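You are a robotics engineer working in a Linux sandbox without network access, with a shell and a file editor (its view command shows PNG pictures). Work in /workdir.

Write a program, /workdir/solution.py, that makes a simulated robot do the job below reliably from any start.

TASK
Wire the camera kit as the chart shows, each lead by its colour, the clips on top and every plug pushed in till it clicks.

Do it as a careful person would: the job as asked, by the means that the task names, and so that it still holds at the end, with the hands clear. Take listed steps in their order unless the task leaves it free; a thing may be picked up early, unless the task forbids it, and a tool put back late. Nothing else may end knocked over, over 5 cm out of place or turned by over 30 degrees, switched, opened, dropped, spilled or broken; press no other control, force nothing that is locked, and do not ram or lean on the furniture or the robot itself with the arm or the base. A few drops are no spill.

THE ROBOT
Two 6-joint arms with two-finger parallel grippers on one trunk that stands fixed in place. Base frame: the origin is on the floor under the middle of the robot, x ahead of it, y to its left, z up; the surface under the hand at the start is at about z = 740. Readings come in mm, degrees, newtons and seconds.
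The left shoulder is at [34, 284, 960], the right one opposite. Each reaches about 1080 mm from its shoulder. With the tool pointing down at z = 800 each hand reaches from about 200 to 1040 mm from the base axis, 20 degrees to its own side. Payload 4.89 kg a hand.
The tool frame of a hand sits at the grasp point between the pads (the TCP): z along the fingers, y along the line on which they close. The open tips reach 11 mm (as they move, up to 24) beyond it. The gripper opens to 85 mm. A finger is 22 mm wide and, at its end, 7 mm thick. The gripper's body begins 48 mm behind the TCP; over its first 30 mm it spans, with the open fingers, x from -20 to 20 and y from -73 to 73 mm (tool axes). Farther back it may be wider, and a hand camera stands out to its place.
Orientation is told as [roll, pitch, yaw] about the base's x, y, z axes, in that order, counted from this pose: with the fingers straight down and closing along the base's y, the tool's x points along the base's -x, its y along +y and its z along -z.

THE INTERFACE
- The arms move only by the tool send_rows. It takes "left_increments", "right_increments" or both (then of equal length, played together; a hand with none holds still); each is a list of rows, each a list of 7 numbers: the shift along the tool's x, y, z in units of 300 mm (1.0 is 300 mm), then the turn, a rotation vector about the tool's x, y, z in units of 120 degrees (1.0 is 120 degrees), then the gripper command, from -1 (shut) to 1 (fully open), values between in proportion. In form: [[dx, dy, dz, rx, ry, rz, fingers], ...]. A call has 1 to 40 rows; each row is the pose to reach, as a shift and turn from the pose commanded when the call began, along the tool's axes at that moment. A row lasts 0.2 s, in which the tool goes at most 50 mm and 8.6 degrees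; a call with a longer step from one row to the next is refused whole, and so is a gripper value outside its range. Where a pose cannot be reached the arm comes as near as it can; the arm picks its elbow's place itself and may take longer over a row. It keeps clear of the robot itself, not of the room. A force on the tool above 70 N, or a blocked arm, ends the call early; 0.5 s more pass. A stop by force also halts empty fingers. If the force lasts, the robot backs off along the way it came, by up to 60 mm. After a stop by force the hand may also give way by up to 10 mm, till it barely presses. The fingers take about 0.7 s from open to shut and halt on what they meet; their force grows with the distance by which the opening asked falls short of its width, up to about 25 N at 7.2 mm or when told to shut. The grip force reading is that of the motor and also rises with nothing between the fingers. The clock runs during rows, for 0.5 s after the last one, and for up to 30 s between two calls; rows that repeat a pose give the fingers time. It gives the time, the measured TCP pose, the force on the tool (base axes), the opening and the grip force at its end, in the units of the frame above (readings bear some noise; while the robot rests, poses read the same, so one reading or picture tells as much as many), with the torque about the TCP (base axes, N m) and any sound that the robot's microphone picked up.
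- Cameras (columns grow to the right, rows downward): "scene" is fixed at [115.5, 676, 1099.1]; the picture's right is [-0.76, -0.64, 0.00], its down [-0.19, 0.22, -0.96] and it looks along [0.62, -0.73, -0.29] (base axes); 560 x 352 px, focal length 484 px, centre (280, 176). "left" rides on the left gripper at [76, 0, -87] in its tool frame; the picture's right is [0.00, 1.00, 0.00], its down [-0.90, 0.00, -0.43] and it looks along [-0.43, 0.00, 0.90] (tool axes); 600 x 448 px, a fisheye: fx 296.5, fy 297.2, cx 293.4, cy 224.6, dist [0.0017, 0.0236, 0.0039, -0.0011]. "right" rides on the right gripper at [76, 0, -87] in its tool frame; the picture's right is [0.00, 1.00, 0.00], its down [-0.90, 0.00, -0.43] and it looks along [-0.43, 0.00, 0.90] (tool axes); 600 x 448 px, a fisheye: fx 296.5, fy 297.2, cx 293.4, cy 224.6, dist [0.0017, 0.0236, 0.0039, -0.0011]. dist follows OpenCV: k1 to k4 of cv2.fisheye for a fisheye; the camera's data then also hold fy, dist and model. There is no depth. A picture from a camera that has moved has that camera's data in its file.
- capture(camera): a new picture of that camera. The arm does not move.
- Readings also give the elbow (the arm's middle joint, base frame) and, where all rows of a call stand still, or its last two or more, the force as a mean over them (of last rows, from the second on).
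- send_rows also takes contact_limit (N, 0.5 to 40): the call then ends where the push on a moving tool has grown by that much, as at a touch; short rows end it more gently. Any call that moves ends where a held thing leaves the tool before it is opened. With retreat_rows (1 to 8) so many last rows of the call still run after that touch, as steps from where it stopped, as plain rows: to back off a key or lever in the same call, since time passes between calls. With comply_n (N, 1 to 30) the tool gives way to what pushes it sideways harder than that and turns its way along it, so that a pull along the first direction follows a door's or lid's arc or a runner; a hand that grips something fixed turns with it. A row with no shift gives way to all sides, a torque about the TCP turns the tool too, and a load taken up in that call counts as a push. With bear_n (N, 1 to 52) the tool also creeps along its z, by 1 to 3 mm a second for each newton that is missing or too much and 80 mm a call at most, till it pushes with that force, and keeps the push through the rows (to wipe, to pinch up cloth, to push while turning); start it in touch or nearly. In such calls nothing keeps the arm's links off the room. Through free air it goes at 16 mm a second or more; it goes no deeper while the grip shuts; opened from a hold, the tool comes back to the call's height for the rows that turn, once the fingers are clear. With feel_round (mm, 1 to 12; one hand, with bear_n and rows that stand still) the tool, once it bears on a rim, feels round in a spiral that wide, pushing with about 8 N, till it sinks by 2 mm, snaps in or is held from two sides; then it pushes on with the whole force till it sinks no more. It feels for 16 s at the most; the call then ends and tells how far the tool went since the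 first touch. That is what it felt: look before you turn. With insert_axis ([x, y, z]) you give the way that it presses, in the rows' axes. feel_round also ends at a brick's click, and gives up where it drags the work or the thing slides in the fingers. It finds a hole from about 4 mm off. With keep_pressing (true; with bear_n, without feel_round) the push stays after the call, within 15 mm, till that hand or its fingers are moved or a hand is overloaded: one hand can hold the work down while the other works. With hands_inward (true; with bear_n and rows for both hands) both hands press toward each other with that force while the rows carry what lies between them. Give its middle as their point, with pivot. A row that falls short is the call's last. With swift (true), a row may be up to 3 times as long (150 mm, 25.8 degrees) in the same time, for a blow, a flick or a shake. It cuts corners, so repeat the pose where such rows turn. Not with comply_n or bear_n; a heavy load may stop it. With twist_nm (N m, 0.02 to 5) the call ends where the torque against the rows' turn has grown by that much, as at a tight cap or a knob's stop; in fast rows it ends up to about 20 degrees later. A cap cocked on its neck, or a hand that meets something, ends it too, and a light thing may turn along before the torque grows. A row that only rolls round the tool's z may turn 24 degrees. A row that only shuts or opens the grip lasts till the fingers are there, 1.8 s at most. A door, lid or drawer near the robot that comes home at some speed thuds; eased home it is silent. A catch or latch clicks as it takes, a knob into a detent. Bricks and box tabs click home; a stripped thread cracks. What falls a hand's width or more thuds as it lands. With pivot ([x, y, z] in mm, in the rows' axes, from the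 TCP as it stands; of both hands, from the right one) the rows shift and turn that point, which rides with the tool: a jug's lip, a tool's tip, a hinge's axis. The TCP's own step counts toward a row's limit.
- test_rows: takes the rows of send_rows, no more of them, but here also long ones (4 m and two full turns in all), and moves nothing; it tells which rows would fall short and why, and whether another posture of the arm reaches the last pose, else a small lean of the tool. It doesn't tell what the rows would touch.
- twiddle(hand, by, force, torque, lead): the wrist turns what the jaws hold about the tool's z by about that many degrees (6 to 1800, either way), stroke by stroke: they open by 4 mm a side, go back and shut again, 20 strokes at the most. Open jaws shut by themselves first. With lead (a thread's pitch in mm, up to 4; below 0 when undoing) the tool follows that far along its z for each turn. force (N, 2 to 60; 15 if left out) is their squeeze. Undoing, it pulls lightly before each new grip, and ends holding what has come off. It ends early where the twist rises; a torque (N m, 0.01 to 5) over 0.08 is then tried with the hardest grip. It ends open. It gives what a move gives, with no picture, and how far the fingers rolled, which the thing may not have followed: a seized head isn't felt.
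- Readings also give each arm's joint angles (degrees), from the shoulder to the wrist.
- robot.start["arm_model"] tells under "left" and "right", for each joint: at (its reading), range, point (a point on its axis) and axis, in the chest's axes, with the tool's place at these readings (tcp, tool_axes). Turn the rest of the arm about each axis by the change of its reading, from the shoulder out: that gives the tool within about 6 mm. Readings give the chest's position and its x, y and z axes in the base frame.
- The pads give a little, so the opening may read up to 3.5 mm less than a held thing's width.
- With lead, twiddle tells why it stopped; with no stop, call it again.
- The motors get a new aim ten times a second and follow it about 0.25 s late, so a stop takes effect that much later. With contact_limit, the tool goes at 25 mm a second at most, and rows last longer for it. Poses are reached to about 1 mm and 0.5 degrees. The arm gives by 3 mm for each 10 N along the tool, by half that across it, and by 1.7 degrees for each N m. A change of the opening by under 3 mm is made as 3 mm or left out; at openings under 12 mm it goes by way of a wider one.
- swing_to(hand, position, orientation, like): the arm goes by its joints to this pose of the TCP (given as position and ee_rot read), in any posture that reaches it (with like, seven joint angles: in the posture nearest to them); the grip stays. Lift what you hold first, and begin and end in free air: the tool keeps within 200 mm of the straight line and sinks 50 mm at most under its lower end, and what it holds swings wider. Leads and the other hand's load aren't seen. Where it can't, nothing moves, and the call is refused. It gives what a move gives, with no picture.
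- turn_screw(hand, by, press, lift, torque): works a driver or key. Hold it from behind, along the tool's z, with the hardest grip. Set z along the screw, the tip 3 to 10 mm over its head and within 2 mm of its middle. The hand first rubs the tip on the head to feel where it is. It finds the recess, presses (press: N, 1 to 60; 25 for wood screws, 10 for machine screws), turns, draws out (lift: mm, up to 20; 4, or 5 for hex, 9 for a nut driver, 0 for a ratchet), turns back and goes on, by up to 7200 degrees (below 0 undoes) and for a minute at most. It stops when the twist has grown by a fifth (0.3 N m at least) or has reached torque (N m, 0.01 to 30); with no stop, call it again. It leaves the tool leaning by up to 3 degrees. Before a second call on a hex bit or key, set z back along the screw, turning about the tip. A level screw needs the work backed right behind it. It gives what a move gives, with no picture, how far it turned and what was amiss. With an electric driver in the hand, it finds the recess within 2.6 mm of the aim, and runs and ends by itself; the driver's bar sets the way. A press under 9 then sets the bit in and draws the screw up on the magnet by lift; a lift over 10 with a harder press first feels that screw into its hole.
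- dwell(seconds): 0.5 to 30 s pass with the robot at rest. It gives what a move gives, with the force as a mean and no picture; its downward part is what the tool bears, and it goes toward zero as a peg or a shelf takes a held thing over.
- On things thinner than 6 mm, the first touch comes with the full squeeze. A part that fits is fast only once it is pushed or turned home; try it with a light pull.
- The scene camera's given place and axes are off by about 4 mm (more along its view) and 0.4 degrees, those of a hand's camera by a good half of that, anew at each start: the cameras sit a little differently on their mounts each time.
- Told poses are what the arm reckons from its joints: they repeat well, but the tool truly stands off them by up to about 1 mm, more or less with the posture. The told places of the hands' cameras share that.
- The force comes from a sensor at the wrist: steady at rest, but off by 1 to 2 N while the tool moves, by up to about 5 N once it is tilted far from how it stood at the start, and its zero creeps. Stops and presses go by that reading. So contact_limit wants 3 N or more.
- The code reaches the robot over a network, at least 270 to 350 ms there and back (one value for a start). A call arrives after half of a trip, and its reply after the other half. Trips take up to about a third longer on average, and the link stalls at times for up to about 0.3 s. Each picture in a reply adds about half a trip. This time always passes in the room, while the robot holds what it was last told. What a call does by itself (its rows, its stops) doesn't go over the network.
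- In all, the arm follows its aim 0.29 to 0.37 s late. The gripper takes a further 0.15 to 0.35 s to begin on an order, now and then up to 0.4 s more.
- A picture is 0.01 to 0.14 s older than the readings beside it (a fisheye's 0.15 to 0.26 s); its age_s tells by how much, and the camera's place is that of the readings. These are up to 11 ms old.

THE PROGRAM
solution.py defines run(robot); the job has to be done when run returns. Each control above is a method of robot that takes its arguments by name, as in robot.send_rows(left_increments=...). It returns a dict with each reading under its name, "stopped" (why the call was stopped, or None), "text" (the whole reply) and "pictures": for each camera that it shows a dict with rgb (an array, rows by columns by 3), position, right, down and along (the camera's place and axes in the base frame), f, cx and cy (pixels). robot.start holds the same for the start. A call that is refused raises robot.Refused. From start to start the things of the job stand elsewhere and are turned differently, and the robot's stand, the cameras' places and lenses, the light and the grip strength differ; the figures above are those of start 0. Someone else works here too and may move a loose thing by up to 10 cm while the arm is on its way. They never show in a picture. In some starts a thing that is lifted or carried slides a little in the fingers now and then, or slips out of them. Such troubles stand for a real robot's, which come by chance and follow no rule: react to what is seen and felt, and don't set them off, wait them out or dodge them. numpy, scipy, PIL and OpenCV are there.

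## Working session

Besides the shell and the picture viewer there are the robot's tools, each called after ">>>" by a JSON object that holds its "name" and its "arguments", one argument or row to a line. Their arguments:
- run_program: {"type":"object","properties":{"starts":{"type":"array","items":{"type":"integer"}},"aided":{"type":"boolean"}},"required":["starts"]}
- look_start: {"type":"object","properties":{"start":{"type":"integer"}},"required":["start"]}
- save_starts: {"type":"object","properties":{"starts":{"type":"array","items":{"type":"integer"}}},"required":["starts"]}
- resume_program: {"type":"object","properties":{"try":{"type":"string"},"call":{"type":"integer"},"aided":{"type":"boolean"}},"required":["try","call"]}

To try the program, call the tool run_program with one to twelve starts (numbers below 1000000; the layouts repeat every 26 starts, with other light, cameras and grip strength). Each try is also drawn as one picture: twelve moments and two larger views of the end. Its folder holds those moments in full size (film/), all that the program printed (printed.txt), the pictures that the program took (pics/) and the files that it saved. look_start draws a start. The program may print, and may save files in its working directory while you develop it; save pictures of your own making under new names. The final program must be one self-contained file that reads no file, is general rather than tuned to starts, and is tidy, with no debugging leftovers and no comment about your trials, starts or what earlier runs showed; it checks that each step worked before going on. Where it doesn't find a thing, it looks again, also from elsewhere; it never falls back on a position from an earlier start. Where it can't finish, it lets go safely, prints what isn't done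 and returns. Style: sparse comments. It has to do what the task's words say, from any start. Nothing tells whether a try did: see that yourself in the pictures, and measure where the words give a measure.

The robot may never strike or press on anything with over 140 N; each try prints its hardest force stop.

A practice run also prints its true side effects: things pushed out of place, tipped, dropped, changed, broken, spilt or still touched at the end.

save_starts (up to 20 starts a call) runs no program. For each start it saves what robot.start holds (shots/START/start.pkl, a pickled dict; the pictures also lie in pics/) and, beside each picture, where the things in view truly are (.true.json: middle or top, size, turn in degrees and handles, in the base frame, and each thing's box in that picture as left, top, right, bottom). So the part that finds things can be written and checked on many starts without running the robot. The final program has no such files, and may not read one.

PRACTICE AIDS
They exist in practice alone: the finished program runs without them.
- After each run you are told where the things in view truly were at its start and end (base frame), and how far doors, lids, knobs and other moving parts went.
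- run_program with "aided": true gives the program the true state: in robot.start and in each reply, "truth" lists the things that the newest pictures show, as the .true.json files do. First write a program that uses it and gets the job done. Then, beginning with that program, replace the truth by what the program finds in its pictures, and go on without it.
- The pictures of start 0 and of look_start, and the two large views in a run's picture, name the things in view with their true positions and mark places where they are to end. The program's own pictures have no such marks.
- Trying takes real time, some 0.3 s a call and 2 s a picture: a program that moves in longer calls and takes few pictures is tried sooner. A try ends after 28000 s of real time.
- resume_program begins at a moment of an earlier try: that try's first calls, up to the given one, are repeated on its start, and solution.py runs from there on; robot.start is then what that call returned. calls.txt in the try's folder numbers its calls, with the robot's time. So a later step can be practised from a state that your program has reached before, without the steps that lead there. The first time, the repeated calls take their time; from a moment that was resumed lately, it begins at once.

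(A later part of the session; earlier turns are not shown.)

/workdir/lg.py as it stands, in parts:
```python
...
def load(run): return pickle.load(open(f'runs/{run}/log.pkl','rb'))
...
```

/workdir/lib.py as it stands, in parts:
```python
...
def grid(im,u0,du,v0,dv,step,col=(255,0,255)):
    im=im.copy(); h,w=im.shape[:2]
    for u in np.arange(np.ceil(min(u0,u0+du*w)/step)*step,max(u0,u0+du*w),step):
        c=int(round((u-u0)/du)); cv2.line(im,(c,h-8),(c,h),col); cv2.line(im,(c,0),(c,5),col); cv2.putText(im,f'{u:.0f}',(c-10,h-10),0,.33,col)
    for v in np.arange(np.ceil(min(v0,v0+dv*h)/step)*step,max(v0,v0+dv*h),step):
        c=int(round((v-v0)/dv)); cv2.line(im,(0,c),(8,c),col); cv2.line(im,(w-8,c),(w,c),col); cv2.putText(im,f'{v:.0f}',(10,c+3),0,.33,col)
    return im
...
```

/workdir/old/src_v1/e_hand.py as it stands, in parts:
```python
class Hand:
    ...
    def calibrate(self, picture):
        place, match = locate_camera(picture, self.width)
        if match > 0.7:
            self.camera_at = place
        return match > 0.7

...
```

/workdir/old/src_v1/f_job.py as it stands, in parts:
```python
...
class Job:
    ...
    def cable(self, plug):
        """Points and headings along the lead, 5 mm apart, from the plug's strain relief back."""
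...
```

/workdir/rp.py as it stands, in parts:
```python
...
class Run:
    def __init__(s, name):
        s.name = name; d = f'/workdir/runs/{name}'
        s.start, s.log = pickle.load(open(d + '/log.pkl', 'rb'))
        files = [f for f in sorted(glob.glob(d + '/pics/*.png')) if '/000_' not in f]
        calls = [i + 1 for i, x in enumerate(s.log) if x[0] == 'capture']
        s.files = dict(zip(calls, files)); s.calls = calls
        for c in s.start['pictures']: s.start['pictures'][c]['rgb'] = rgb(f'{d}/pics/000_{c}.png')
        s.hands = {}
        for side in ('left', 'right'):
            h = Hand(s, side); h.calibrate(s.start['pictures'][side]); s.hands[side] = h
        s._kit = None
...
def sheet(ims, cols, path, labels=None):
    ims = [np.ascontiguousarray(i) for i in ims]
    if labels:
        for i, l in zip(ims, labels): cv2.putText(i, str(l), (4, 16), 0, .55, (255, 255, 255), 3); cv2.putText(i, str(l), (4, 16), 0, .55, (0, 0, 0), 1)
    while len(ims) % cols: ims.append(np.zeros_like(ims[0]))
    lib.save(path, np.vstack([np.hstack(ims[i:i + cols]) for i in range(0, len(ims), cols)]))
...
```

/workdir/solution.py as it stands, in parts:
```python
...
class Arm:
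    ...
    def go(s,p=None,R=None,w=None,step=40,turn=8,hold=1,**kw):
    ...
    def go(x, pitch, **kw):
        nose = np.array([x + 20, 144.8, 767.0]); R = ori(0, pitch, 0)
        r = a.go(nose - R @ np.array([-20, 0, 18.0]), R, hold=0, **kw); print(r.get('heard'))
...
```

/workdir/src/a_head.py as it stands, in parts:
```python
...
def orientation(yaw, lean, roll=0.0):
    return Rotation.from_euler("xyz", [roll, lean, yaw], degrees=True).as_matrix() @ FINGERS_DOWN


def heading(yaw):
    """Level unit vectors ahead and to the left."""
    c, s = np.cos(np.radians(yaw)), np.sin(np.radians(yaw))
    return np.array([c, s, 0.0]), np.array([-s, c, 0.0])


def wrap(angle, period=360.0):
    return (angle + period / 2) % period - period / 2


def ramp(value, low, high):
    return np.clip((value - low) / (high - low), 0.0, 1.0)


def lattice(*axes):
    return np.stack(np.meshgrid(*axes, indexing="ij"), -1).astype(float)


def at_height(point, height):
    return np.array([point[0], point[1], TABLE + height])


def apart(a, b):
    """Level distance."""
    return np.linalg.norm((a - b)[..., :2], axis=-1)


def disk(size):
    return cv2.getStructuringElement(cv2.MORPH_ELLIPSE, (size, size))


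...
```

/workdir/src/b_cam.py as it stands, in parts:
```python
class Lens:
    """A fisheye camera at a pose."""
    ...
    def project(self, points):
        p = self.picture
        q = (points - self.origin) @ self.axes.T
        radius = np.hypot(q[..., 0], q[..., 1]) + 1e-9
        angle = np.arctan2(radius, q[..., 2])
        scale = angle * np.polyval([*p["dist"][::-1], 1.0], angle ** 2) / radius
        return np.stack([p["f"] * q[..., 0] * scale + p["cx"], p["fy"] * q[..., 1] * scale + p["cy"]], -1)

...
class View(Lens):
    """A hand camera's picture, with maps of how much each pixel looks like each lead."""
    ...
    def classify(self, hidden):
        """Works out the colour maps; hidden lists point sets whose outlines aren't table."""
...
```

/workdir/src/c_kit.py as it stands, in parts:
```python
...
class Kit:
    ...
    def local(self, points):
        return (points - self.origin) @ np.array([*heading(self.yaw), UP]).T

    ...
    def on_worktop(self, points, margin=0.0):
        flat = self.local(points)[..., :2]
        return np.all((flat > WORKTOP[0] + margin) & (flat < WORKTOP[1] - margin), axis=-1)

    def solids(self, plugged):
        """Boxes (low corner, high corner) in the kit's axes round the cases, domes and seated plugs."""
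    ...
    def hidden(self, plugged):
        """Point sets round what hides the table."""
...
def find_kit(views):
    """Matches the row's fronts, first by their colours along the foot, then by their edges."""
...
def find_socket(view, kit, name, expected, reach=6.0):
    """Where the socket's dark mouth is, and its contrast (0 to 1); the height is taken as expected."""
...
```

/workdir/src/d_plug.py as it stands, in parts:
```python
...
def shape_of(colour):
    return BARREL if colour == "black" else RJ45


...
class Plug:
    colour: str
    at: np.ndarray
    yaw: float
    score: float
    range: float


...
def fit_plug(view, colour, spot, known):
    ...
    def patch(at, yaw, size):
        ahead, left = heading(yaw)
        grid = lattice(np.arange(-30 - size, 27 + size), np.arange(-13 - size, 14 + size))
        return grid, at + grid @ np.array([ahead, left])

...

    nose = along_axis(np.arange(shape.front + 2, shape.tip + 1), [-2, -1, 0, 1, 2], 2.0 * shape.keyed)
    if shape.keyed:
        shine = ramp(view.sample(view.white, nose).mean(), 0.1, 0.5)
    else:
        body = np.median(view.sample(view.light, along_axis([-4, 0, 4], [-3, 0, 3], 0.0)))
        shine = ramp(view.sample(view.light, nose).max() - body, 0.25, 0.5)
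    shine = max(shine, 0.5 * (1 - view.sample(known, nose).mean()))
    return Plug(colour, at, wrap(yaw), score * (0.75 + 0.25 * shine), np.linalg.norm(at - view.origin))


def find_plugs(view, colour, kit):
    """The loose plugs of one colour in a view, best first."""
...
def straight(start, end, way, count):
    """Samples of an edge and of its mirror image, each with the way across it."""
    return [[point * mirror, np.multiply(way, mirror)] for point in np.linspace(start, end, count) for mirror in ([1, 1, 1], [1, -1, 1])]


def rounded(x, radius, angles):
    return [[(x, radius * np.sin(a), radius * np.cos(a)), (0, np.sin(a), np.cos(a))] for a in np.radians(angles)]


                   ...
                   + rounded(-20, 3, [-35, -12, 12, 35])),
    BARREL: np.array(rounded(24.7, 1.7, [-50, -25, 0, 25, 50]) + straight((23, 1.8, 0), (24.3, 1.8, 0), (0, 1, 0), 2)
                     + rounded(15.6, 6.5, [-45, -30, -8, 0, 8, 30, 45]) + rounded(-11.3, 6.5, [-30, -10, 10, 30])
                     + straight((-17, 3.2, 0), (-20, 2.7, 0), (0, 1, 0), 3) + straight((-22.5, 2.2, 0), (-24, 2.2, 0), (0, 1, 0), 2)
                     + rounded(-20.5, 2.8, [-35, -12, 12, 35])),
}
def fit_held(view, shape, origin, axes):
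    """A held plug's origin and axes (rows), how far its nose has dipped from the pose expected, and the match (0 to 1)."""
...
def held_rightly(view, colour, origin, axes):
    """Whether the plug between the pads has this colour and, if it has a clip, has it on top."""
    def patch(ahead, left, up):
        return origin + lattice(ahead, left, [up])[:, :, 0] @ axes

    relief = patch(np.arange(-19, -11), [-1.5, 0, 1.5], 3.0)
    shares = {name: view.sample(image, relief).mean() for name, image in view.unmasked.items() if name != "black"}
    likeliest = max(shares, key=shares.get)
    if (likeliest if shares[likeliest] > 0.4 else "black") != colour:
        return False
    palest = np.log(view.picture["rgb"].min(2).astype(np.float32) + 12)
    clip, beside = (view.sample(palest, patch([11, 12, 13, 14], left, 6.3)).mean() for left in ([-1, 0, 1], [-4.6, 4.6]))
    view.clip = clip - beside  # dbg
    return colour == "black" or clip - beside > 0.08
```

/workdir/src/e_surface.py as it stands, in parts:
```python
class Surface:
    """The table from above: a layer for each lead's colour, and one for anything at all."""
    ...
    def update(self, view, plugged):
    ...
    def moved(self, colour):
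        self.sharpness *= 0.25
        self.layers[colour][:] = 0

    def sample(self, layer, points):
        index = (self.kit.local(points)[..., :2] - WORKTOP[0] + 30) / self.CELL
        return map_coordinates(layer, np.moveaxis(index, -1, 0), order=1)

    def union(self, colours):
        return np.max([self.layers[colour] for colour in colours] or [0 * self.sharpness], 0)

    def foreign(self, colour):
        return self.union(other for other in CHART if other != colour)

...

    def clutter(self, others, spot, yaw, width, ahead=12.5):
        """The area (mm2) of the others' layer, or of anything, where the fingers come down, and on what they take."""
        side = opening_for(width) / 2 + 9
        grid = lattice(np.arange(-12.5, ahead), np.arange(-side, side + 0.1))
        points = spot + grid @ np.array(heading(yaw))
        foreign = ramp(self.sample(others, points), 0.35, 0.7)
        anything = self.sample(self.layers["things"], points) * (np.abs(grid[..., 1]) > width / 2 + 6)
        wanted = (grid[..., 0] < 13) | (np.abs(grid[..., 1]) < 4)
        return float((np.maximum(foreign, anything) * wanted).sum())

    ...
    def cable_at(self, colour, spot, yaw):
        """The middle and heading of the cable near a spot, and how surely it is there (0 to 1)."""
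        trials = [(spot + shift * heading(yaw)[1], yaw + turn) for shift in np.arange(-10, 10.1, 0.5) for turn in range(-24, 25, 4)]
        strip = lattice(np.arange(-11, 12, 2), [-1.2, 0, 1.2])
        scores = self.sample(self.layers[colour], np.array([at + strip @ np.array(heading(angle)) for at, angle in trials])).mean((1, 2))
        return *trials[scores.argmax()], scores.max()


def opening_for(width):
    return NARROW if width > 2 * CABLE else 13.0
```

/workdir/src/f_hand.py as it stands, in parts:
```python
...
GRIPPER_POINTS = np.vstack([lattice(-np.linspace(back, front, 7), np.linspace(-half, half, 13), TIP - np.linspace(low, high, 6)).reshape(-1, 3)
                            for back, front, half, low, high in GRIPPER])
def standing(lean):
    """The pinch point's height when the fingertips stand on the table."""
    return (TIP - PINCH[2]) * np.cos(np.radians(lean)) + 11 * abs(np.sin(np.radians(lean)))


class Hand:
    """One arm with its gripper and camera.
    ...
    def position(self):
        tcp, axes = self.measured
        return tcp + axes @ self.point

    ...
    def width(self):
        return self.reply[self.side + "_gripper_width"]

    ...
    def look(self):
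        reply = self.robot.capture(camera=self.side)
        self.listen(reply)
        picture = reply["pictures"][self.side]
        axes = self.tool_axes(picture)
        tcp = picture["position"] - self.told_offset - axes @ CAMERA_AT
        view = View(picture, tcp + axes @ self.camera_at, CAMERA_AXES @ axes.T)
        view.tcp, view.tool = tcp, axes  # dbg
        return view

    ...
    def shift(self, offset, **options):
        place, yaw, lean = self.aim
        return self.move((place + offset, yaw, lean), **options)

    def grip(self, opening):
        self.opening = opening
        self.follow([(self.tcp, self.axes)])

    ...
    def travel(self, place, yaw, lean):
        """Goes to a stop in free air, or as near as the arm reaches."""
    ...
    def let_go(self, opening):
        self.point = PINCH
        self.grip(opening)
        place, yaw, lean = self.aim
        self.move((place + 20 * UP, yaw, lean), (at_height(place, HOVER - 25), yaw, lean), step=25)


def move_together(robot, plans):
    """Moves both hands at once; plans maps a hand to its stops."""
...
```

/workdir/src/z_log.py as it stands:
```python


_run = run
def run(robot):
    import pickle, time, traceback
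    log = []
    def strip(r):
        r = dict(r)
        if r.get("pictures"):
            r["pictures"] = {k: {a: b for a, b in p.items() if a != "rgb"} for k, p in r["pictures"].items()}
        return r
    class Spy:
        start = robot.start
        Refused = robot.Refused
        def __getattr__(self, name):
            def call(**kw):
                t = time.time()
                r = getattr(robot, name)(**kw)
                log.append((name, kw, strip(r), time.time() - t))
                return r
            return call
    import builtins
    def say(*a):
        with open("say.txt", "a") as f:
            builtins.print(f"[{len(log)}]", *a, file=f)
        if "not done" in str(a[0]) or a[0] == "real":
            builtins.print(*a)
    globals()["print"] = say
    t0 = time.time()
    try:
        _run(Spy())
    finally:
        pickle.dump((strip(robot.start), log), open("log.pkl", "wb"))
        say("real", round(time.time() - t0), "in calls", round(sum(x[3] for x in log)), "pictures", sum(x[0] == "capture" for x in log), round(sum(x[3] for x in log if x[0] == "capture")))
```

```bash
cd /workdir && sed -i 's/        view.tcp, view.tool = tcp, axes  # dbg/        view.tcp, view.tool = tcp, axes/' src/f_hand.py && python3 - <<'EOF'
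d = open('/workdir/src/d_plug.py').read()
d = d.replace('''    score: float
    range: float
''', '''    score: float = 0.0
    range: float = 0.0
    fresh: bool = False
''').replace("np.linalg.norm(at - view.origin))\n\n\ndef find_plugs", "np.linalg.norm(at - view.origin), True)\n\n\ndef find_plugs")
open('/workdir/src/d_plug.py', 'w').write(d)
EOF
cat > src/g_job.py <<'EOF'
class Job:
    def __init__(self, robot):
        self.robot = robot
        self.sounds = []
        self.hands = [Hand(robot, side, self.sounds) for side in ("left", "right")]
        self.hand = self.kit = self.surface = None
        self.plugged = set()
        self.loose = {colour: [] for colour in CHART}
        self.setbacks = dict.fromkeys(CHART, 0)
        self.holds_tried = []

    def open_sockets(self, colour):
        return [name for name in CHART[colour] if name not in self.plugged]

    def seated(self, colour):
        return [Plug(colour, self.kit.socket(name, 28), self.kit.yaw) for name in CHART[colour] if name in self.plugged]

    def heard(self, sound, since=0):
        return any(sound in text for text in self.sounds[since:])

    # Getting about

    def park(self, hand):
        rest = np.array([500.0, 520.0 * hand.sign, TABLE + 290])
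        if np.linalg.norm(hand.aim[0] - rest) > 20:
            hand.travel(rest, 0, 0)

    def use(self, hand):
        for other in self.hands:
            if other is not hand:
                self.park(other)
        self.hand = hand

    def effort(self, hand, *stops):
        """How awkward some stops are for a hand; infinite where it doesn't reach."""
        stretch = max(hand.stretch(*stop) for stop in stops)
        return 3 * stretch + 0.4 * (hand is not self.hand) if stretch < 1 else np.inf

    def collides(self, place, yaw, lean, plugged):
        points = self.kit.local(place + (GRIPPER_POINTS - PINCH) @ orientation(yaw, lean).T)[:, None]
        boxes = self.kit.solids(plugged)
        return bool(np.any(np.all((points > boxes[:, 0] - 1.5) & (points < boxes[:, 1] + 1.5), axis=2)))

    # Looking

    def survey(self):
        for x, y, height, lean in ((645, 40, 275, -22), (605, -60, 305, -30), (620, 140, 245, -12)):
            move_together(self.robot, {hand: [(at_height([x, y + 230 * hand.sign], height), 0, lean)] for hand in self.hands})
            views = [hand.look() for hand in self.hands]
            self.kit = find_kit(views)
            if self.kit:
                self.surface = Surface(self.kit)
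                for view in views:
                    self.note(view)
                return True
        return False

    def note(self, view):
        """Brings the surface and the loose plugs up to date with a view."""
        def in_plain_sight(plug):
            around = plug.at + lattice([-25, 0, 25], [-25, 0, 25], [0])[:, :, 0]
            return view.sample(view.free, around).min() > 0.9 and apart(plug.at, view.origin) < 0.9 * (view.origin[2] - TABLE)

        view.classify(self.kit.hidden(self.plugged))
        self.surface.update(view, self.plugged)
        for colour in CHART:
            wanted = len(self.open_sockets(colour))
            found = find_plugs(view, colour, self.kit) if wanted else []
            earlier = [plug for plug in self.loose[colour] if not in_plain_sight(plug)]
            kept = []
            for plug in sorted(found + earlier, key=lambda p: p.range / 1500 - p.score - 0.25 * p.fresh):
                if all(apart(plug.at, other.at) > 25 or (plug in found) == (other in found) for other in kept):
                    kept.append(plug)
            self.loose[colour] = kept[:wanted]

    def disturbed(self, colour):
        self.surface.moved(colour)
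        for plugs in self.loose.values():
            for plug in plugs:
                plug.fresh = False

    def look_over(self, ahead, left):
        """A wide view round a place given in the kit's axes."""
        stop = self.kit.place([ahead, left, 285]), self.kit.yaw, 0
        self.use(min(self.hands, key=lambda hand: self.effort(hand, stop)))
        self.hand.travel(*stop)
        self.note(self.hand.look())

    def hover(self, hand, spot, yaw, lean):
        self.use(hand)
        hand.travel(at_height(spot + 10 * heading(yaw)[0], HOVER), yaw, lean)
        self.note(hand.look())

    def trace(self, end):
        return self.surface.trace(end.colour, end.at - 20 * heading(end.yaw)[0], end.yaw + 180)

    def locate(self, colour):
        """A lead's loose plugs as they lie now; one that isn't seen is put, with no score, where the cable ends."""
        def seen():
            return [plug for plug in self.loose[colour] if plug.fresh]

        wanted = len(self.open_sockets(colour))
        hints = [end.at for end in self.loose[colour] + self.seated(colour)] or [self.kit.socket(name, 120) for name in CHART[colour]]
        x, y, _ = self.kit.local(np.mean(hints, 0))
        for ahead, left in ((np.clip(x - 60, -300, -180), y), (-150, y + 170), (-150, y - 170), (-290, 200), (-290, -330)):
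            self.look_over(ahead, np.clip(left, -500, 380))
            known = seen() + self.seated(colour)
            if len(known) == 1:
                spots, yaws = self.trace(known[0])
                guess = Plug(colour, spots[-1] + 20 * heading(yaws[-1])[0], wrap(yaws[-1]))
                if len(spots) > 55 and self.kit.on_worktop(guess.at):
                    stop = at_height(guess.at, HOVER), self.kit.yaw, LEANS[0]
                    self.hover(min(self.hands, key=lambda hand: hand.stretch(*stop)), *stop)
                    return (seen() + [guess])[:wanted]
            if len(known) == 2:
                return seen()
        return (seen() + [guess])[:wanted] if len(known) == 1 else []

    def close_look(self, plug, socket):
        """The plug as seen from right above it; None if it is no longer there."""
        for _ in range(3):
            hold = self.hold_on(plug, socket)
            if not hold:
                break
            hand, _, yaw, lean = hold
            self.hover(hand, plug.at, yaw, lean)
            near = [p for p in self.loose[plug.colour] if p.fresh and p.range < 300 and apart(p.at, plug.at) < 60]
            if not near:
                return None
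            last, plug = plug, min(near, key=lambda p: apart(p.at, plug.at))
            if apart(plug.at, last.at) < 20 and abs(wrap(plug.yaw - last.yaw)) < 30:
                break
        return plug

    # Choosing

    def next_lead(self):
        """The first of the order in which the leads get least in each other's way."""
        left = [colour for colour in CHART if self.open_sockets(colour)]
        lies_on, will_lie_on = {}, {}
        for other in CHART:
            loop = self.kit.loop(other)
            for colour in left:
                plugs = self.loose[colour] if colour != other else []
                lies_on[other, colour] = sum(self.surface.clutter(self.surface.layers[other], p.at, p.yaw, 14, own=False) > 15 for p in plugs)
                gaps = np.array([apart(loop, p.at).min() for p in plugs])
                will_lie_on[other, colour] = np.sum(0.8 * ramp(gaps, 45, 18) + 0.2 * ramp(gaps, 120, 20))

        def trouble(order):
            total = 0.25 * self.setbacks[order[0]] - 1.5 * bool(self.seated(order[0]))
            for i, colour in enumerate(order):
                risk = sum((will_lie_on if other in order[:i] else lies_on)[other, colour] for other in CHART)
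                total += (1 - 0.03 * i) * (1 - np.exp(-1.5 * risk))
            return total

        return min(permutations(left), key=trouble)[0]

    def pair_up(self, colour, plugs):
        """Each loose plug with its socket, so that the cable needn't cross itself; the one to do first comes first."""
        sockets = self.open_sockets(colour)
        if len(plugs) < 2:
            return list(zip(plugs, sockets))
        turns = [np.diff(self.trace(plug)[1]).sum() if plug.score else 0 for plug in plugs]
        winding = turns[0] - turns[1]
        if (winding if abs(winding) > 120 else self.kit.local(plugs[0].at)[1] - self.kit.local(plugs[1].at)[1]) < 0:
            plugs = plugs[::-1]

        def upset(first):
            """How much the other plug is crossed or dragged if this one goes first."""
            socket, other = self.kit.socket(sockets[first], 36), plugs[1 - first].at
            beside = self.kit.local(socket)[1] - self.kit.local(other)[1]
            return max(0, 70 - beside * (1 - 2 * first)) * 2 + max(0, apart(socket, other) - 200)

        return [(plugs[i], sockets[i]) for i in sorted((0, 1), key=upset)]

    def tolerance(self, colour):
        """The clutter put up with at a hold; it grows while a lead makes no headway."""
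        return 12 + 30 * max(0, self.setbacks[colour] - 2)

    def hold_on(self, plug, socket):
        """The best (hand, spot, yaw, lean) to take a plug to its socket with; None if it can't be taken as it lies."""
        if not plug.score:
            return None
        shape, others = shape_of(plug.colour), self.surface.foreign(plug.colour)
        unwound = 50 if socket == CHART[plug.colour][0] else -50
        yaw = unwound + wrap(plug.yaw - unwound)
        options = [(np.inf, None)]
        for back in (0, 3, 6):
            spot = plug.at - back * heading(yaw)[0]
            clutter = self.surface.clutter(others, spot, yaw, 2 * shape.half_width, shape.tip + back)
            for lean in LEANS:
                stops = (at_height(spot, standing(lean)), yaw, lean), (self.kit.socket(socket, 12 + back), self.kit.yaw, lean)
                if clutter < self.tolerance(plug.colour) and not self.collides(*stops[0], self.plugged):
                    options += [(clutter / 10 + back / 8 - lean / 8 + self.effort(hand, *stops), (hand, spot, yaw, lean)) for hand in self.hands]
        return min(options, key=lambda option: option[0])[1]

    def pull_costs(self, colour, spot, goals, arcs, stuck, crowd):
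        """How badly the lead's ends fare if a spot on it is drawn to each goal; arcs gives each end's way along the cable."""
        cost, places = 0.0, []
        for end, arc in arcs.items():
            gap, chord = apart(goals, end.at), apart(spot, end.at)
            if end.at[2] > TABLE + SOCKET_HEIGHT - 1:
                cost += 20 * ramp(gap - arc, -65, -35) * (gap > chord - 5)
                continue
            drawn = np.maximum(gap - chord - max(0, arc - chord - 20) / 2, 0)
            toward = (goals - end.at) * [1, 1, 0] / gap[:, None]
            place = end.at + toward * drawn[:, None]
            x, y, _ = self.kit.local(place).T
            sockets = [SOCKETS[name] for name in self.open_sockets(colour)]
            cost += 2 * self.surface.sample(crowd, place) + ramp(chord - gap, 10, 70) + 20 * ~self.kit.on_worktop(place)
            cost += 0.5 * ramp(x, -90, -40) + ramp(x, -230, -380) + ramp(np.abs(y[:, None] - sockets).min(1), 120, 420)
            cost += ramp(toward @ heading(self.kit.yaw)[0], -0.3, 0.9) * ramp(drawn, 0, 30)
            cost += 3 * ramp(drawn, 35, 10) * (end in stuck)
            places.append(place)
        return cost + 1.5 * ramp(apart(*places), 65, 30) if len(places) == 2 else cost

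    def plan_pull(self, colour, plugs, stuck):
        """The (hand, spot, yaw, move) on a lead's cable that best draws its plugs to free places; None if it has no free spot."""
        others, crowd = self.surface.foreign(colour), self.surface.crowd(colour)
        tied = cv2.dilate(self.surface.union(other for other in CHART if other != colour and self.seated(other)), disk(21))
        moves = np.array([length * heading(way)[0] for length in (40, 65, 90, 120, 155, 190) for way in range(0, 360, 15)])
        ends = plugs + self.seated(colour)
        options = []
        for end, far_end in (ends, ends[::-1]):
            spots, yaws = self.trace(end)
            for i in range(4, min(len(spots) - 2, 72), 2):
                spot, arc = spots[i], 20 + 5 * i
                clutter = self.surface.clutter(others, spot, yaws[i], CABLE)
                if clutter > self.tolerance(colour) or self.surface.sample(self.surface.layers[colour], spots[i - 2:i + 3]).mean() < 0.45:
                    continue
                goals = spot + moves
                sweep = self.surface.sample(tied, spot + np.linspace(0.12, 1, 24)[:, None, None] * moves).max(0)
                cost = self.pull_costs(colour, spot, goals, {end: arc, far_end: LEAD - arc}, stuck, crowd)
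                cost += np.linalg.norm(moves, axis=1) / 300 + 6 * ramp(sweep, 0.3, 0.7) + clutter / 15 + 0.3 * self.surface.sample(crowd, goals)
                cost += 20 * ~self.kit.on_worktop(goals, 30) + 20 * (self.kit.local(goals)[:, 0] > -90)
                cost += 0.5 * (len(plugs) == 2) * abs(arc - LEAD / 2) / 100 + sum(apart(spot, tried) < 20 for tried in self.holds_tried)
                cost += 3 * any(apart(spot, seat.at) < 100 for seat in self.seated(colour))
                options += [(cost[j], spot, yaws[i], moves[j]) for j in np.argsort(cost)[:3] if cost[j] < 20]
        for cost, spot, way, move in sorted(options, key=lambda option: option[0]):
            for yaw in sorted((wrap(way), wrap(way + 180)), key=abs):
                stops = [(at_height(place, standing(0)), yaw, 0) for place in (spot, spot + move)]
                hand = min(self.hands, key=lambda hand: self.effort(hand, *stops))
                if self.effort(hand, *stops) < np.inf and not any(self.collides(*stop, self.plugged) for stop in stops):
                    print("  pull plan", colour, self.kit.local(spot)[:2].round(), round(yaw), move[:2].round(), "cost", round(cost, 2), len(options))  # dbg
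                    return hand, spot, yaw, move
        return None

    # Handling

    def take(self, spot, yaw, lean, width):
        """Sets the fingertips down round a spot and shuts them; whether they hold a thing of that width."""
        hand, low = self.hand, at_height(spot, standing(lean))
        hand.opening = opening_for(width)
        hand.move((at_height(spot, HOVER - 25), yaw, lean), (low + 20 * UP, yaw, lean), step=28)
        hand.move((low - 5 * UP, yaw, lean), step=4, contact_limit=5)
        height = hand.position[2] - low[2]
        if height < 2.2 + CABLE * (width > CABLE):
            hand.move((low + (height + 0.8) * UP, yaw, lean))
            hand.grip(0.0)
            print("  take", round(height, 1), hand.width)  # dbg
            if width - 2.0 < hand.width < width + 1.3:
                return True
        print("  no hold", round(height, 1), hand.width)  # dbg
        hand.let_go(NARROW)
        return False

    def set_down(self):
        """Lowers what is held to the table, and lets go."""
        hand = self.hand
        hand.point = PINCH
        place, yaw, lean = hand.aim
        if hand.width > 2:
            hand.move((at_height(place, standing(lean) + 0.5), yaw, lean), step=4, contact_limit=4)
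        hand.let_go(WIDE)

    def pull(self, colour, plugs, stuck):
        """Draws a lead by its cable so that the stuck plugs come to lie where they can be taken."""
        plan = self.plan_pull(colour, plugs, stuck)
        if not plan:
            print("  no pull")  # dbg
            return
        hand, spot, yaw, move = plan
        self.holds_tried.append(spot)
        self.hover(hand, spot, yaw, 0)
        spot, yaw, sure = self.surface.cable_at(colour, spot, yaw)
        clutter = self.surface.clutter(self.surface.foreign(colour), spot, yaw, CABLE)
        print("  cable", self.kit.local(spot)[:2].round(), round(yaw), round(sure, 2), round(clutter))  # dbg
        if sure < 0.5 or clutter > 1.5 * self.tolerance(colour) or not self.take(spot, yaw, 0, CABLE):
            return
        self.holds_tried.clear()
        self.disturbed(colour)
        start = at_height(spot, 20)
        if not hand.move((start, yaw, 0), (start + move, yaw, 0), step=20, contact_limit=4):
            print("  pull stopped", hand.force, hand.reply["stopped"])  # dbg
            back = start - hand.aim[0]
            hand.shift(back * min(1, 25 / max(np.linalg.norm(back), 1)), step=10)
        for plug in plugs:
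            plug.at = plug.at + move / 2
        self.set_down()

    def carry(self, goal, yaw, lean):
        """Takes the held plug over the other leads to a goal; False if it snags or is lost."""
        place, first_yaw, _ = self.hand.aim
        start, end = self.kit.local(place), self.kit.local(goal)
        stops = [([start[0], start[1], 48], first_yaw), ([min(start[0], -45), start[1], 48], first_yaw),
                 ([min(end[0], -45), end[1], 48], yaw), (end, yaw)]
        return self.hand.move(*[(self.kit.place(point), angle, lean) for point, angle in stops], step=25, contact_limit=5) and self.hand.width > 10

    def put_aside(self, colour, near, yaw, lean):
        """Lays the held plug on a free place near a spot."""
        hand = self.hand
        hand.point = PINCH
        hand.grip(0.0)
        if hand.width > 10:
            spots = (near + lattice(np.arange(-100, 101, 10), np.arange(-100, 101, 10), [0])).reshape(-1, 3)
            cost = 2 * self.surface.sample(self.surface.crowd(colour), spots) + apart(spots, near) / 100
            cost += 10 * (self.kit.local(spots)[:, 0] > -80) + 10 * ~self.kit.on_worktop(spots, 20)
            cost += sum(10 * (apart(spots, end.at) > LEAD - 110) for end in self.seated(colour))
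            cost += [10 * (hand.stretch(spot, yaw, lean) > 1) for spot in spots]
            self.carry(at_height(spots[cost.argmin()], 30), yaw, lean)
        self.loose[colour].append(Plug(colour, at_height(hand.aim[0], 6), yaw))
        self.set_down()

    def ease(self):
        """Takes the push off a plug."""
        ahead = heading(self.kit.yaw)[0]
        if self.hand.force @ ahead < -4:
            self.hand.shift(0.16 * (self.hand.force @ ahead) * ahead)

    def push_in(self, mouth, lean):
        """Feels the held plug's nose into the mouth and pushes it home; True at the click."""
        hand, yaw, since = self.hand, self.kit.yaw, len(self.sounds)
        ahead, left = heading(yaw)

        def depth():
            return (hand.position - mouth) @ ahead

        for sideways, upward in ((0, 0), (0, 2.5), (0, -2.5), (2.5, 0), (-2.5, 0)):
            aim = mouth + sideways * left + upward * UP
            hand.move((aim - 6 * ahead, yaw, lean), step=10)
            error = hand.aim[0] - hand.position
            aim = aim + error - (error @ ahead) * ahead
            hand.move((aim - 3 * ahead, yaw, lean), (aim + 8 * ahead, yaw, lean), step=2, contact_limit=10)
            print("  in", sideways, upward, round(depth(), 1), hand.force, self.sounds[since:])  # dbg
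            if depth() < 3.5:
                continue
            for tilt in (0, -3.5, 3.5, -6):
                if tilt:
                    hand.move((aim + (depth() - 0.5) * ahead, yaw, lean + tilt))
                hand.move((aim + 21 * ahead, yaw, lean + tilt), step=2, contact_limit=24)
                print("  home", tilt, self.kit.local(hand.position - mouth + self.kit.origin).round(1), hand.force, self.sounds[since:])  # dbg
                if self.heard("snap", since) or self.heard("click", since):
                    self.ease()
                    return True
                if depth() < 6 or hand.width < 10:
                    break
            if depth() >= 6:
                break
        hand.shift(-(depth() + 20) * ahead, step=4)
        return False

    def connect(self, plug, socket, hand, spot, yaw, lean):
        """Takes a plug, checks how it sits in the fingers and plugs it in."""
        colour, shape, kit = plug.colour, shape_of(plug.colour), self.kit
        if hand is not self.hand:
            self.hover(hand, spot, yaw, lean)
        taken = self.take(spot, yaw, lean, 2 * shape.half_width)
        self.disturbed(colour)
        if not taken:
            return False
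        self.loose[colour] = [other for other in self.loose[colour] if apart(other.at, plug.at) > 10]
        tcp, tool = hand.measured
        origin, axes = tool.T @ (at_height(plug.at, shape.half_height) - tcp) * [1, 0, 1], orientation(0, lean)
        hand.point = origin + shape.tip * axes[0]
        if not self.carry(kit.socket(socket, 20), kit.yaw, lean):
            print("  carry failed", hand.force, hand.width, hand.reply["stopped"])  # dbg
            self.put_aside(colour, spot, yaw, lean)
            return False

        view = hand.look()
        view.classify(kit.hidden(self.plugged))
        origin, axes, dip, match = fit_held(view, shape, view.tcp + view.tool @ origin, axes @ view.tool.T)
        mouth, contrast = find_socket(view, kit, socket, kit.socket(socket))
        print("  nose moved", (view.tool.T @ (origin + shape.tip * axes[0] - view.tcp) - hand.point).round(1), "dip", round(dip, 1), "match", round(match, 2), "socket", (mouth - kit.socket(socket)).round(1), round(contrast, 2), held_rightly(view, colour, origin, axes), round(getattr(view, "clip", 0), 2))  # dbg
        hand.point = view.tool.T @ (origin + shape.tip * axes[0] - view.tcp)
        level = lean - dip * ramp(abs(dip), 0.5, 2)
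        home = mouth + 14 * heading(kit.yaw)[0] + orientation(kit.yaw, level) @ (PINCH - hand.point), kit.yaw, level
        fit = match > 0.5 and contrast > 0.4 and held_rightly(view, colour, origin, axes)
        if fit and abs(dip) < 9 and hand.stretch(*home) < 1.01 and not self.collides(*home, []) and self.push_in(mouth, level):
            self.plugged.add(socket)
            hand.let_go(NARROW)
            return True
        self.put_aside(colour, kit.socket(socket, 130), kit.yaw, lean)
        return False

    def step(self, colour):
        """Plugs in one end of a lead, or else brings the lead to lie better; whether a plug went in."""
        plugs = self.locate(colour)
        pairs = self.pair_up(colour, plugs)
        ready = [pair for pair in pairs if self.hold_on(*pair)]
        stuck = [plug for plug, socket in pairs if (plug, socket) not in ready]
        print(colour, self.setbacks[colour], [(s, self.kit.local(p.at)[:2].round().tolist(), round(p.yaw), round(float(p.score), 2), p in stuck) for p, s in pairs])  # dbg
        if ready and (not stuck or self.setbacks[colour] >= 2):
            first, socket = ready[0]
            plug = self.close_look(first, socket)
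            if plug is None:
                print("  gone")  # dbg
                return False
            hold = self.hold_on(plug, socket)
            print("  close", self.kit.local(plug.at)[:2].round(1), round(plug.yaw), round(plug.score, 2), round(self.surface.clutter(self.surface.foreign(colour), plug.at, plug.yaw, 14, 28)), hold and (hold[0].side, round(apart(hold[1], plug.at)), hold[3]))  # dbg
            if hold:
                return self.connect(plug, socket, *hold)
            plugs, stuck = [plug if other is first else other for other in plugs], stuck + [plug]
        if plugs:
            self.pull(colour, plugs, stuck)
        return False

    # Checking

    def press(self, socket):
        """Takes a seated plug once more and pushes it home; a socket with nothing to take counts as open again."""
        place, yaw = self.kit.socket(socket, 25), self.kit.yaw
        hand, lean = min(((hand, lean) for lean in LEANS for hand in self.hands), key=lambda o: self.effort(o[0], (place, yaw, o[1])) - o[1])
        self.use(hand)
        hand.travel(at_height(place, HOVER - 25), yaw, lean)
        hand.move((place + 30 * UP, yaw, lean))
        if hand.move((place, yaw, lean), step=4, contact_limit=5):
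            hand.grip(0.0)
        home, since = False, len(self.sounds)
        if 11 < hand.width < 15.5:
            hand.shift(16 * heading(yaw)[0], step=2, contact_limit=22)
            home = self.heard("snap", since) or (hand.position - place) @ heading(yaw)[0] < 6
            self.ease()
        print("press", socket, hand.width, self.kit.local(hand.position).round(1), home, self.sounds[since:])  # dbg
        hand.let_go(NARROW)
        if not home:
            self.plugged.discard(socket)

    def in_doubt(self):
        """The sockets that a last look doesn't show their lead coming out of."""
        self.surface.sharpness[:] = 0
        for left in sorted((150, -270), key=lambda left: apart(self.kit.place([0, left, 0]), self.hand.tcp)):
            self.look_over(-110, left)
        before = lattice(np.arange(-62, -47, 2), np.arange(-9, 10), [0])[:, :, 0]
        return [name for colour, sockets in CHART.items() for name in sockets
                if self.surface.sample(self.surface.layers[colour], self.kit.socket(name) + before).max(1).mean() < 0.3]

    def work(self):
        for _ in range(60):
            if self.heard("pop"):
                self.sounds.clear()
                for socket in [name for name in SOCKETS if name in self.plugged]:
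                    self.press(socket)
            elif len(self.plugged) < len(SOCKETS):
                colour = self.next_lead()
                self.setbacks[colour] = 0 if self.step(colour) else self.setbacks[colour] + 1
            else:
                for socket in self.in_doubt():
                    self.press(socket)
                if len(self.plugged) == len(SOCKETS) and not self.heard("pop"):
                    return

    def finish(self):
        if self.hand and self.hand.opening == 0:
            self.set_down()
        for hand in self.hands:
            self.park(hand)


def run(robot):
    job = Job(robot)
    try:
        if job.survey():
            job.work()
    except robot.Refused as refusal:
        print("a move was refused:", refusal)
    job.finish()
    missing = [name for name in SOCKETS if name not in job.plugged]
    if missing:
        print("not done: no plug in", ", ".join(missing))
EOF
python3 - <<'EOF'
s = open('/workdir/src/e_surface.py').read()
s = s.replace("width, ahead=12.5):", "width, ahead=12.5, own=True):").replace("(np.abs(grid[..., 1]) > width / 2 + 6)", "(np.abs(grid[..., 1]) > width / 2 + 6) * own")
open('/workdir/src/e_surface.py', 'w').write(s)
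r = open('/workdir/rp.py').read()
r = r.replace("h = Hand(s, side); h.calibrate(s.start['pictures'][side]); s.hands[side] = h", "s.hands[side] = Hand(s, side, [])")
open('/workdir/rp.py', 'w').write(r)
EOF
cat > build.sh <<'EOF'
#!/bin/bash
cd /workdir
if [ "$1" = final ]; then cat src/[a-y]_*.py | grep -v '# dbg$' > solution.py; else cat src/[a-y]_*.py src/z_log.py > solution.py; fi
python3 -m py_compile solution.py && wc -l solution.py
EOF
./build.sh
cat > t5.py <<'EOF'
from rp import *
D = pickle.load(open('v/held.pkl', 'rb'))
import time
for keyed in (True, False):
    rows=[]; t0=time.time()
    for d in D:
        if (d['colour'] != 'black') != keyed: continue
        t = d['truth']; v = View(d['picture'], d['origin'], d['axes']); sh = shape_of(d['colour'])
        axes = d['tool'].T * [[-1], [1], [-1]]
        origin = d['tcp'] - (18.8 if keyed else 18.3) * axes[2]
        o, ax, dip, m = fit_held(v, sh, origin, axes)
        back = 5.3 if keyed else 3.6
        pitch = np.radians(90 - t['tilt']); f = heading(t['yaw'] + 90)[0] * np.cos(pitch) - UP * np.sin(pitch)
        nose_t = np.array(t['centre']) + (sh.tip - back) * f
        e = (o + sh.tip*ax[0] - nose_t) @ axes.T
        tp = np.degrees(np.arctan2(-f @ axes[2], f @ axes[0]))
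        v.classify([])
        ok = held_rightly(v, d['colour'], o, ax)
        rows.append([*e, dip - tp, m, ok, getattr(v,'clip',0)])
        if abs(tp) > 3.5 or abs(dip - tp) > 2.5 or not ok: print(d['run'], d['call'], d['colour'], e.round(1), round(dip,1), round(tp, 1), round(m, 2), ok, getattr(v,'clip',None))
    A = np.array(rows, float)
    print(keyed, len(A), 'bias', A[:,:4].mean(0).round(2), 'sd', A[:,:4].std(0).round(2), 'match', np.percentile(A[:,4],[0,5,50]).round(2), 'clip', np.percentile(A[:,6],[0,2,5,50]).round(2), round((time.time()-t0)/len(A),2))
EOF
python3 t5.py
```

```text
1291 solution.py
010_start10 51 yellow [-0.1  0.7 -0.5] 0.4 -0.8 0.81 False None
010_start14 118 blue [-2.2  0.9  0.6] -18.9 -16.2 0.77 True 1.1248474
010_start3 27 red [ 0.8 -0.7 -0.3] 3.0 4.1 0.76 True 1.2053144
010_start3 29 red [ 0.9 -0.2 -1.3] 2.8 4.2 0.82 True 0.71279
010_start4 61 yellow [ 0.6 -0.1 -1.4] -0.6 0.0 0.83 False None
010_start4 95 green [-1.5  0.1  0.4] 0.5 0.1 0.78 False None
010_start6 139 blue [-0.4 -1.6 -0.7] -16.0 -12.0 0.76 True 1.3212271
010_start9 106 green [ 0.1 -0.4 -0.6] -5.0 -4.1 0.84 True 0.85311604
True 210 bias [-0.24 -0.12 -0.21 -0.13] sd [0.76 0.57 0.83 0.93] match [0.68 0.71 0.81] clip [0.   0.47 0.51 0.75] 0.23
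009_start0 163 black [-0.1  0.3  1.5] -2.5 0.1 0.77 True 0.7362056
009_start1 120 black [ 0.6 -0.3  0.4] -3.1 0.2 0.79 True 0.6789932
009_start2 126 black [-0.4 -0.1  0.7] -3.3 0.0 0.69 True 0.5217767
009_start2 128 black [ 0.6 -0.3  1.4] -3.3 0.1 0.73 True 0.7192805
009_start2 144 black [ 1.7  0.2 -0. ] -5.1 0.1 0.69 True 0.585057
010_start10 130 black [-0.   1.   1.4] -2.8 0.1 0.74 True 0.48663568
010_start10 132 black [-1.1  1.1  1.5] -3.1 0.1 0.76 True 0.68848085
010_start12 164 black [-0.4  0.2  0.9] -2.6 -0.1 0.63 True 0.6714537
010_start12 166 black [-0.4 -0.3  1.3] -3.4 0.1 0.76 True 0.6427567
010_start12 180 black [-0.1 -0.1  0.9] -3.8 -0.2 0.69 True 0.56885624
010_start13 179 black [ 0.3 -0.1  0.7] -2.3 0.3 0.73 True 0.6474023
010_start14 178 black [-1.1  0.7  1.1] -3.0 0.1 0.83 True 0.74687386
010_start3 185 black [-0.2 -0.5 -0.3] -3.3 -0.2 0.72 True 0.6099973
010_start3 199 black [-0.4  0.  -0.6] 2.0 3.8 0.68 True 0.44896078
010_start3 201 black [-0.5 -0.7 -0. ] 0.1 3.8 0.7 True 0.689672
010_start4 176 black [1.6 0.1 0.6] -6.0 -0.1 0.7 True 0.5202851
010_start5 151 black [-0.8 -0.5  1.4] -3.3 0.1 0.76 True 0.7299509
010_start6 197 black [ 0.4 -0.9  0.3] -3.0 -0.2 0.73 True 0.57612705
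010_start6 199 black [-0.2 -0.8  0.7] -3.0 -0.0 0.78 True 0.729903
010_start7 153 black [ 0.7 -0.3  1.5] -4.0 -0.0 0.72 True 0.46248055
010_start7 155 black [-0.2  0.7  1. ] -2.4 0.1 0.77 True 0.65170527
010_start7 194 black [0.2 0.3 1. ] -1.8 1.9 0.74 True 0.6266136
010_start9 167 black [ 0.2 -0.   0.8] -6.2 -4.8 0.84 True 0.66671324
False 58 bias [ 0.08 -0.08  0.42 -1.8 ] sd [0.66 0.63 0.83 1.51] match [0.61 0.67 0.76] clip [0.09 0.19 0.23 0.55] 0.2
```

```bash
cd /workdir && cat > t6.py <<'EOF'
from rp import *
D = pickle.load(open('v/held.pkl', 'rb'))
ims=[];lab=[]
for d in D:
    if (d['run'],d['call']) in (('010_start10',51),('010_start4',61),('010_start4',95)):
        v = View(d['picture'], d['origin'], d['axes']); v.classify([])
        axes = d['tool'].T * [[-1], [1], [-1]]; origin = d['tcp'] - 18.8 * axes[2]
        o, ax, dip, m = fit_held(v, RJ45, origin, axes)
        rel = o + lattice(np.arange(-19, -11), [-1.5, 0, 1.5], [3.0])[:, :, 0] @ ax
        print({n: round(float(v.sample(im, rel).mean()),2) for n, im in v.unmasked.items()}, v.sample(d['picture']['rgb'], rel).mean((0,1)))
        ims.append(d['picture']['rgb'][::-1,::-1]); lab.append(d['run'])
sheet(ims,3,'v/s.png',lab)
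# barrel edge offsets
E=HELD_EDGES[BARREL]; pts,ways=E[:,0],E[:,1]; R=[]
for d in D:
    t=d['truth']
    if d['colour']!='black' or t['tilt']!=90: continue
    v = Lens(d['picture'], d['origin'], d['axes']); axes = d['tool'].T * [[-1], [1], [-1]]
    origin = d['tcp'] - 18.3 * axes[2]
    o, ax, dip, m = fit_held(v, BARREL, origin, axes)
    c=(np.array(t['centre']) - 3.6 * axes[0] - origin) @ axes.T
    P=lambda p: v.project(origin+(p+[c[0],(o-origin)@axes[1],c[2]*0.3])@axes)
    n=P(pts+0.1*ways)-P(pts); n/=np.linalg.norm(n,axis=1,keepdims=True)
    logs = np.log(cv2.GaussianBlur(v.picture["rgb"].astype(np.float32), (0, 0), 0.6) + 12)
    steps=np.arange(-2.5,2.51,.1); across=P(pts)[:,None]+steps[:,None]*n[:,None]
    f=lambda uv: cv2.remap(logs,uv.astype(np.float32),None,cv2.INTER_LINEAR)
    rise=np.linalg.norm(f(across+.7*n[:,None])-f(across-.7*n[:,None]),axis=-1)
    dev=steps[rise.argmax(1)]
    per=((P(pts+[1,0,0])-P(pts))*n).sum(1); pw=((P(pts+ways)-P(pts))*n).sum(1)
    R.append([dev/per, dev/pw, rise.max(1)])
R=np.array(R)
for i,p in enumerate(pts):
    if p[1]>=0: print(p.round(1), 'x', np.median(R[:,0,i]).round(2), 'way', np.median(R[:,1,i]).round(2), R[:,1,i].std().round(2), 'rise', np.median(R[:,2,i]).round(2))
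EOF
python3 t6.py
```

```text
{'red': 0.5, 'yellow': 0.43, 'green': 0.0, 'blue': 0.0, 'black': 0.0} [61.33333333 34.         17.        ]
{'red': 0.54, 'yellow': 0.38, 'green': 0.0, 'blue': 0.0, 'black': 0.0} [50.16666667 23.70833333 10.33333333]
{'red': 0.61, 'yellow': 0.13, 'green': 0.21, 'blue': 0.0, 'black': 0.0} [43.66666667 20.41666667 13.66666667]
[24.7  0.   1.7] x 0.03 way 0.04 0.8 rise 0.34
[24.7  0.7  1.5] x -0.29 way -0.22 0.79 rise 0.34
[24.7  1.3  1.1] x -0.92 way -0.35 0.66 rise 0.34
[23.   1.8  0. ] x 22.52 way -0.27 0.66 rise 0.37
[24.3  1.8  0. ] x 13.84 way -0.19 0.63 rise 0.36
[15.6  0.   6.5] x -0.0 way -0.0 0.56 rise 0.65
[15.6  0.9  6.4] x 0.0 way 0.0 0.57 rise 0.43
[15.6  3.2  5.6] x 0.3 way 0.2 0.59 rise 0.34
[15.6  4.6  4.6] x -0.3 way -0.13 0.61 rise 0.52
[-11.3   1.1   6.4] x -0.84 way -1.19 0.71 rise 0.6
[-11.3   3.2   5.6] x -1.46 way -1.17 1.24 rise 0.35
[-17.    3.2   0. ] x 7.09 way -0.08 0.4 rise 0.55
[-18.5   3.    0. ] x 8.56 way -0.08 0.25 rise 0.56
[-20.    2.7   0. ] x 8.62 way -0.08 0.17 rise 0.81
[-22.5   2.2   0. ] x 13.68 way -0.12 0.11 rise 0.85
[-24.    2.2   0. ] x 13.97 way -0.12 0.12 rise 0.85
[-20.5   0.6   2.7] x 0.52 way 0.8 0.76 rise 0.38
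[-20.5   1.6   2.3] x 1.22 way 0.85 1.1 rise 0.45
```

View /workdir/v/s.png

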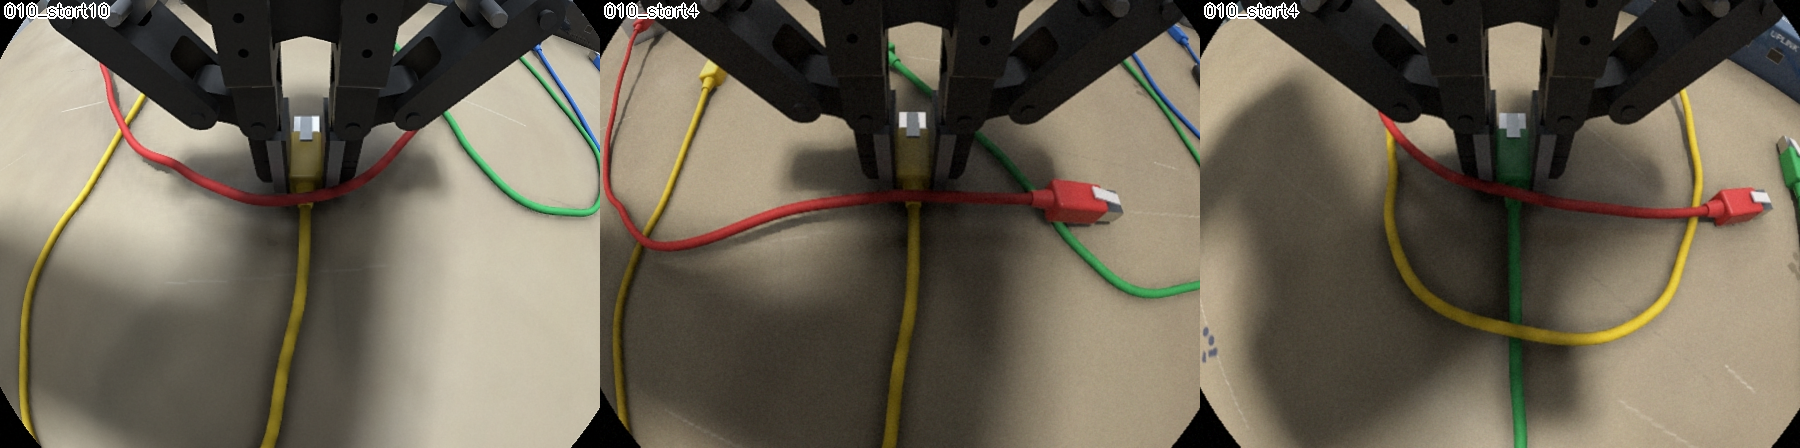

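```bash
cd /workdir && python3 - <<'EOF'
d = open('/workdir/src/d_plug.py').read()
d = d.replace('''    relief = patch(np.arange(-19, -11), [-1.5, 0, 1.5], 3.0)
    shares = {name: view.sample(image, relief).mean() for name, image in view.unmasked.items() if name != "black"}
    likeliest = max(shares, key=shares.get)
    if (likeliest if shares[likeliest] > 0.4 else "black") != colour:
        return False
''', '''    spine = patch(np.arange(-22, 4), [-1.5, 0, 1.5], 3.0)
    shares = {name: view.sample(image, spine).mean() for name, image in view.unmasked.items()} | {"black": 0.35}
    if max(shares, key=shares.get) != colour:
        return False
''').replace("clip - beside > 0.08", "clip - beside > 0.2")
d = d.replace("rounded(-11.3, 6.5,", "rounded(-12.1, 6.5,").replace("rounded(-20.5, 2.8,", "rounded(-20, 2.8,").replace("straight((23, 1.8, 0), (24.3, 1.8, 0)", "straight((23, 1.6, 0), (24.3, 1.6, 0)").replace("rounded(24.7, 1.7,", "rounded(24.5, 1.7,")
open('/workdir/src/d_plug.py', 'w').write(d)
EOF
python3 t5.py; ./build.sh
```

```text
010_start14 118 blue [-2.2  0.9  0.6] -18.9 -16.2 0.77 True 1.1248474
010_start3 27 red [ 0.8 -0.7 -0.3] 3.0 4.1 0.76 True 1.2053144
010_start3 29 red [ 0.9 -0.2 -1.3] 2.8 4.2 0.82 True 0.71279
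010_start6 139 blue [-0.4 -1.6 -0.7] -16.0 -12.0 0.76 True 1.3212271
010_start9 106 green [ 0.1 -0.4 -0.6] -5.0 -4.1 0.84 True 0.85311604
True 210 bias [-0.24 -0.12 -0.21 -0.13] sd [0.76 0.57 0.83 0.93] match [0.68 0.71 0.81] clip [0.37 0.5  0.53 0.75] 0.24
009_start1 120 black [ 0.1 -0.3  1.1] -3.9 0.2 0.78 True 0.6855283
009_start2 128 black [ 0.3 -0.3  1.7] -2.8 0.1 0.74 True 0.7184856
010_start10 130 black [-0.3  1.   1.7] -2.6 0.1 0.75 True 0.4527521
010_start10 132 black [-1.1  1.1  1.5] -2.5 0.1 0.76 True 0.6716809
010_start12 164 black [-0.9  0.3  1.6] -2.8 -0.1 0.65 True 0.68791866
010_start12 166 black [-0.2 -0.2  1.4] -4.1 0.1 0.75 True 0.64371824
010_start13 203 black [0.  0.1 1.3] -2.5 0.3 0.75 True 0.56644917
010_start3 199 black [-0.6  0.  -0.1] 0.9 3.8 0.66 True 0.47781682
010_start3 201 black [-0.1 -0.6 -0.3] 0.6 3.8 0.72 True 0.64837265
010_start4 176 black [0.3 0.1 1.6] -4.5 -0.1 0.72 True 0.5160625
010_start5 151 black [-0.3 -0.4  0.9] -2.5 0.1 0.74 True 0.70229745
010_start6 199 black [-0.5 -0.9  1.1] -3.0 -0.0 0.78 True 0.7343588
010_start9 167 black [ 0.  -0.   1.1] -6.4 -4.8 0.83 True 0.66533375
010_start9 193 black [0.3 0.7 0.9] -5.0 0.2 0.61 True 0.6074612
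False 58 bias [-0.19 -0.09  0.79 -1.97] sd [0.57 0.63 0.76 1.07] match [0.61 0.66 0.76] clip [0.09 0.18 0.23 0.55] 0.23
1290 solution.py
```

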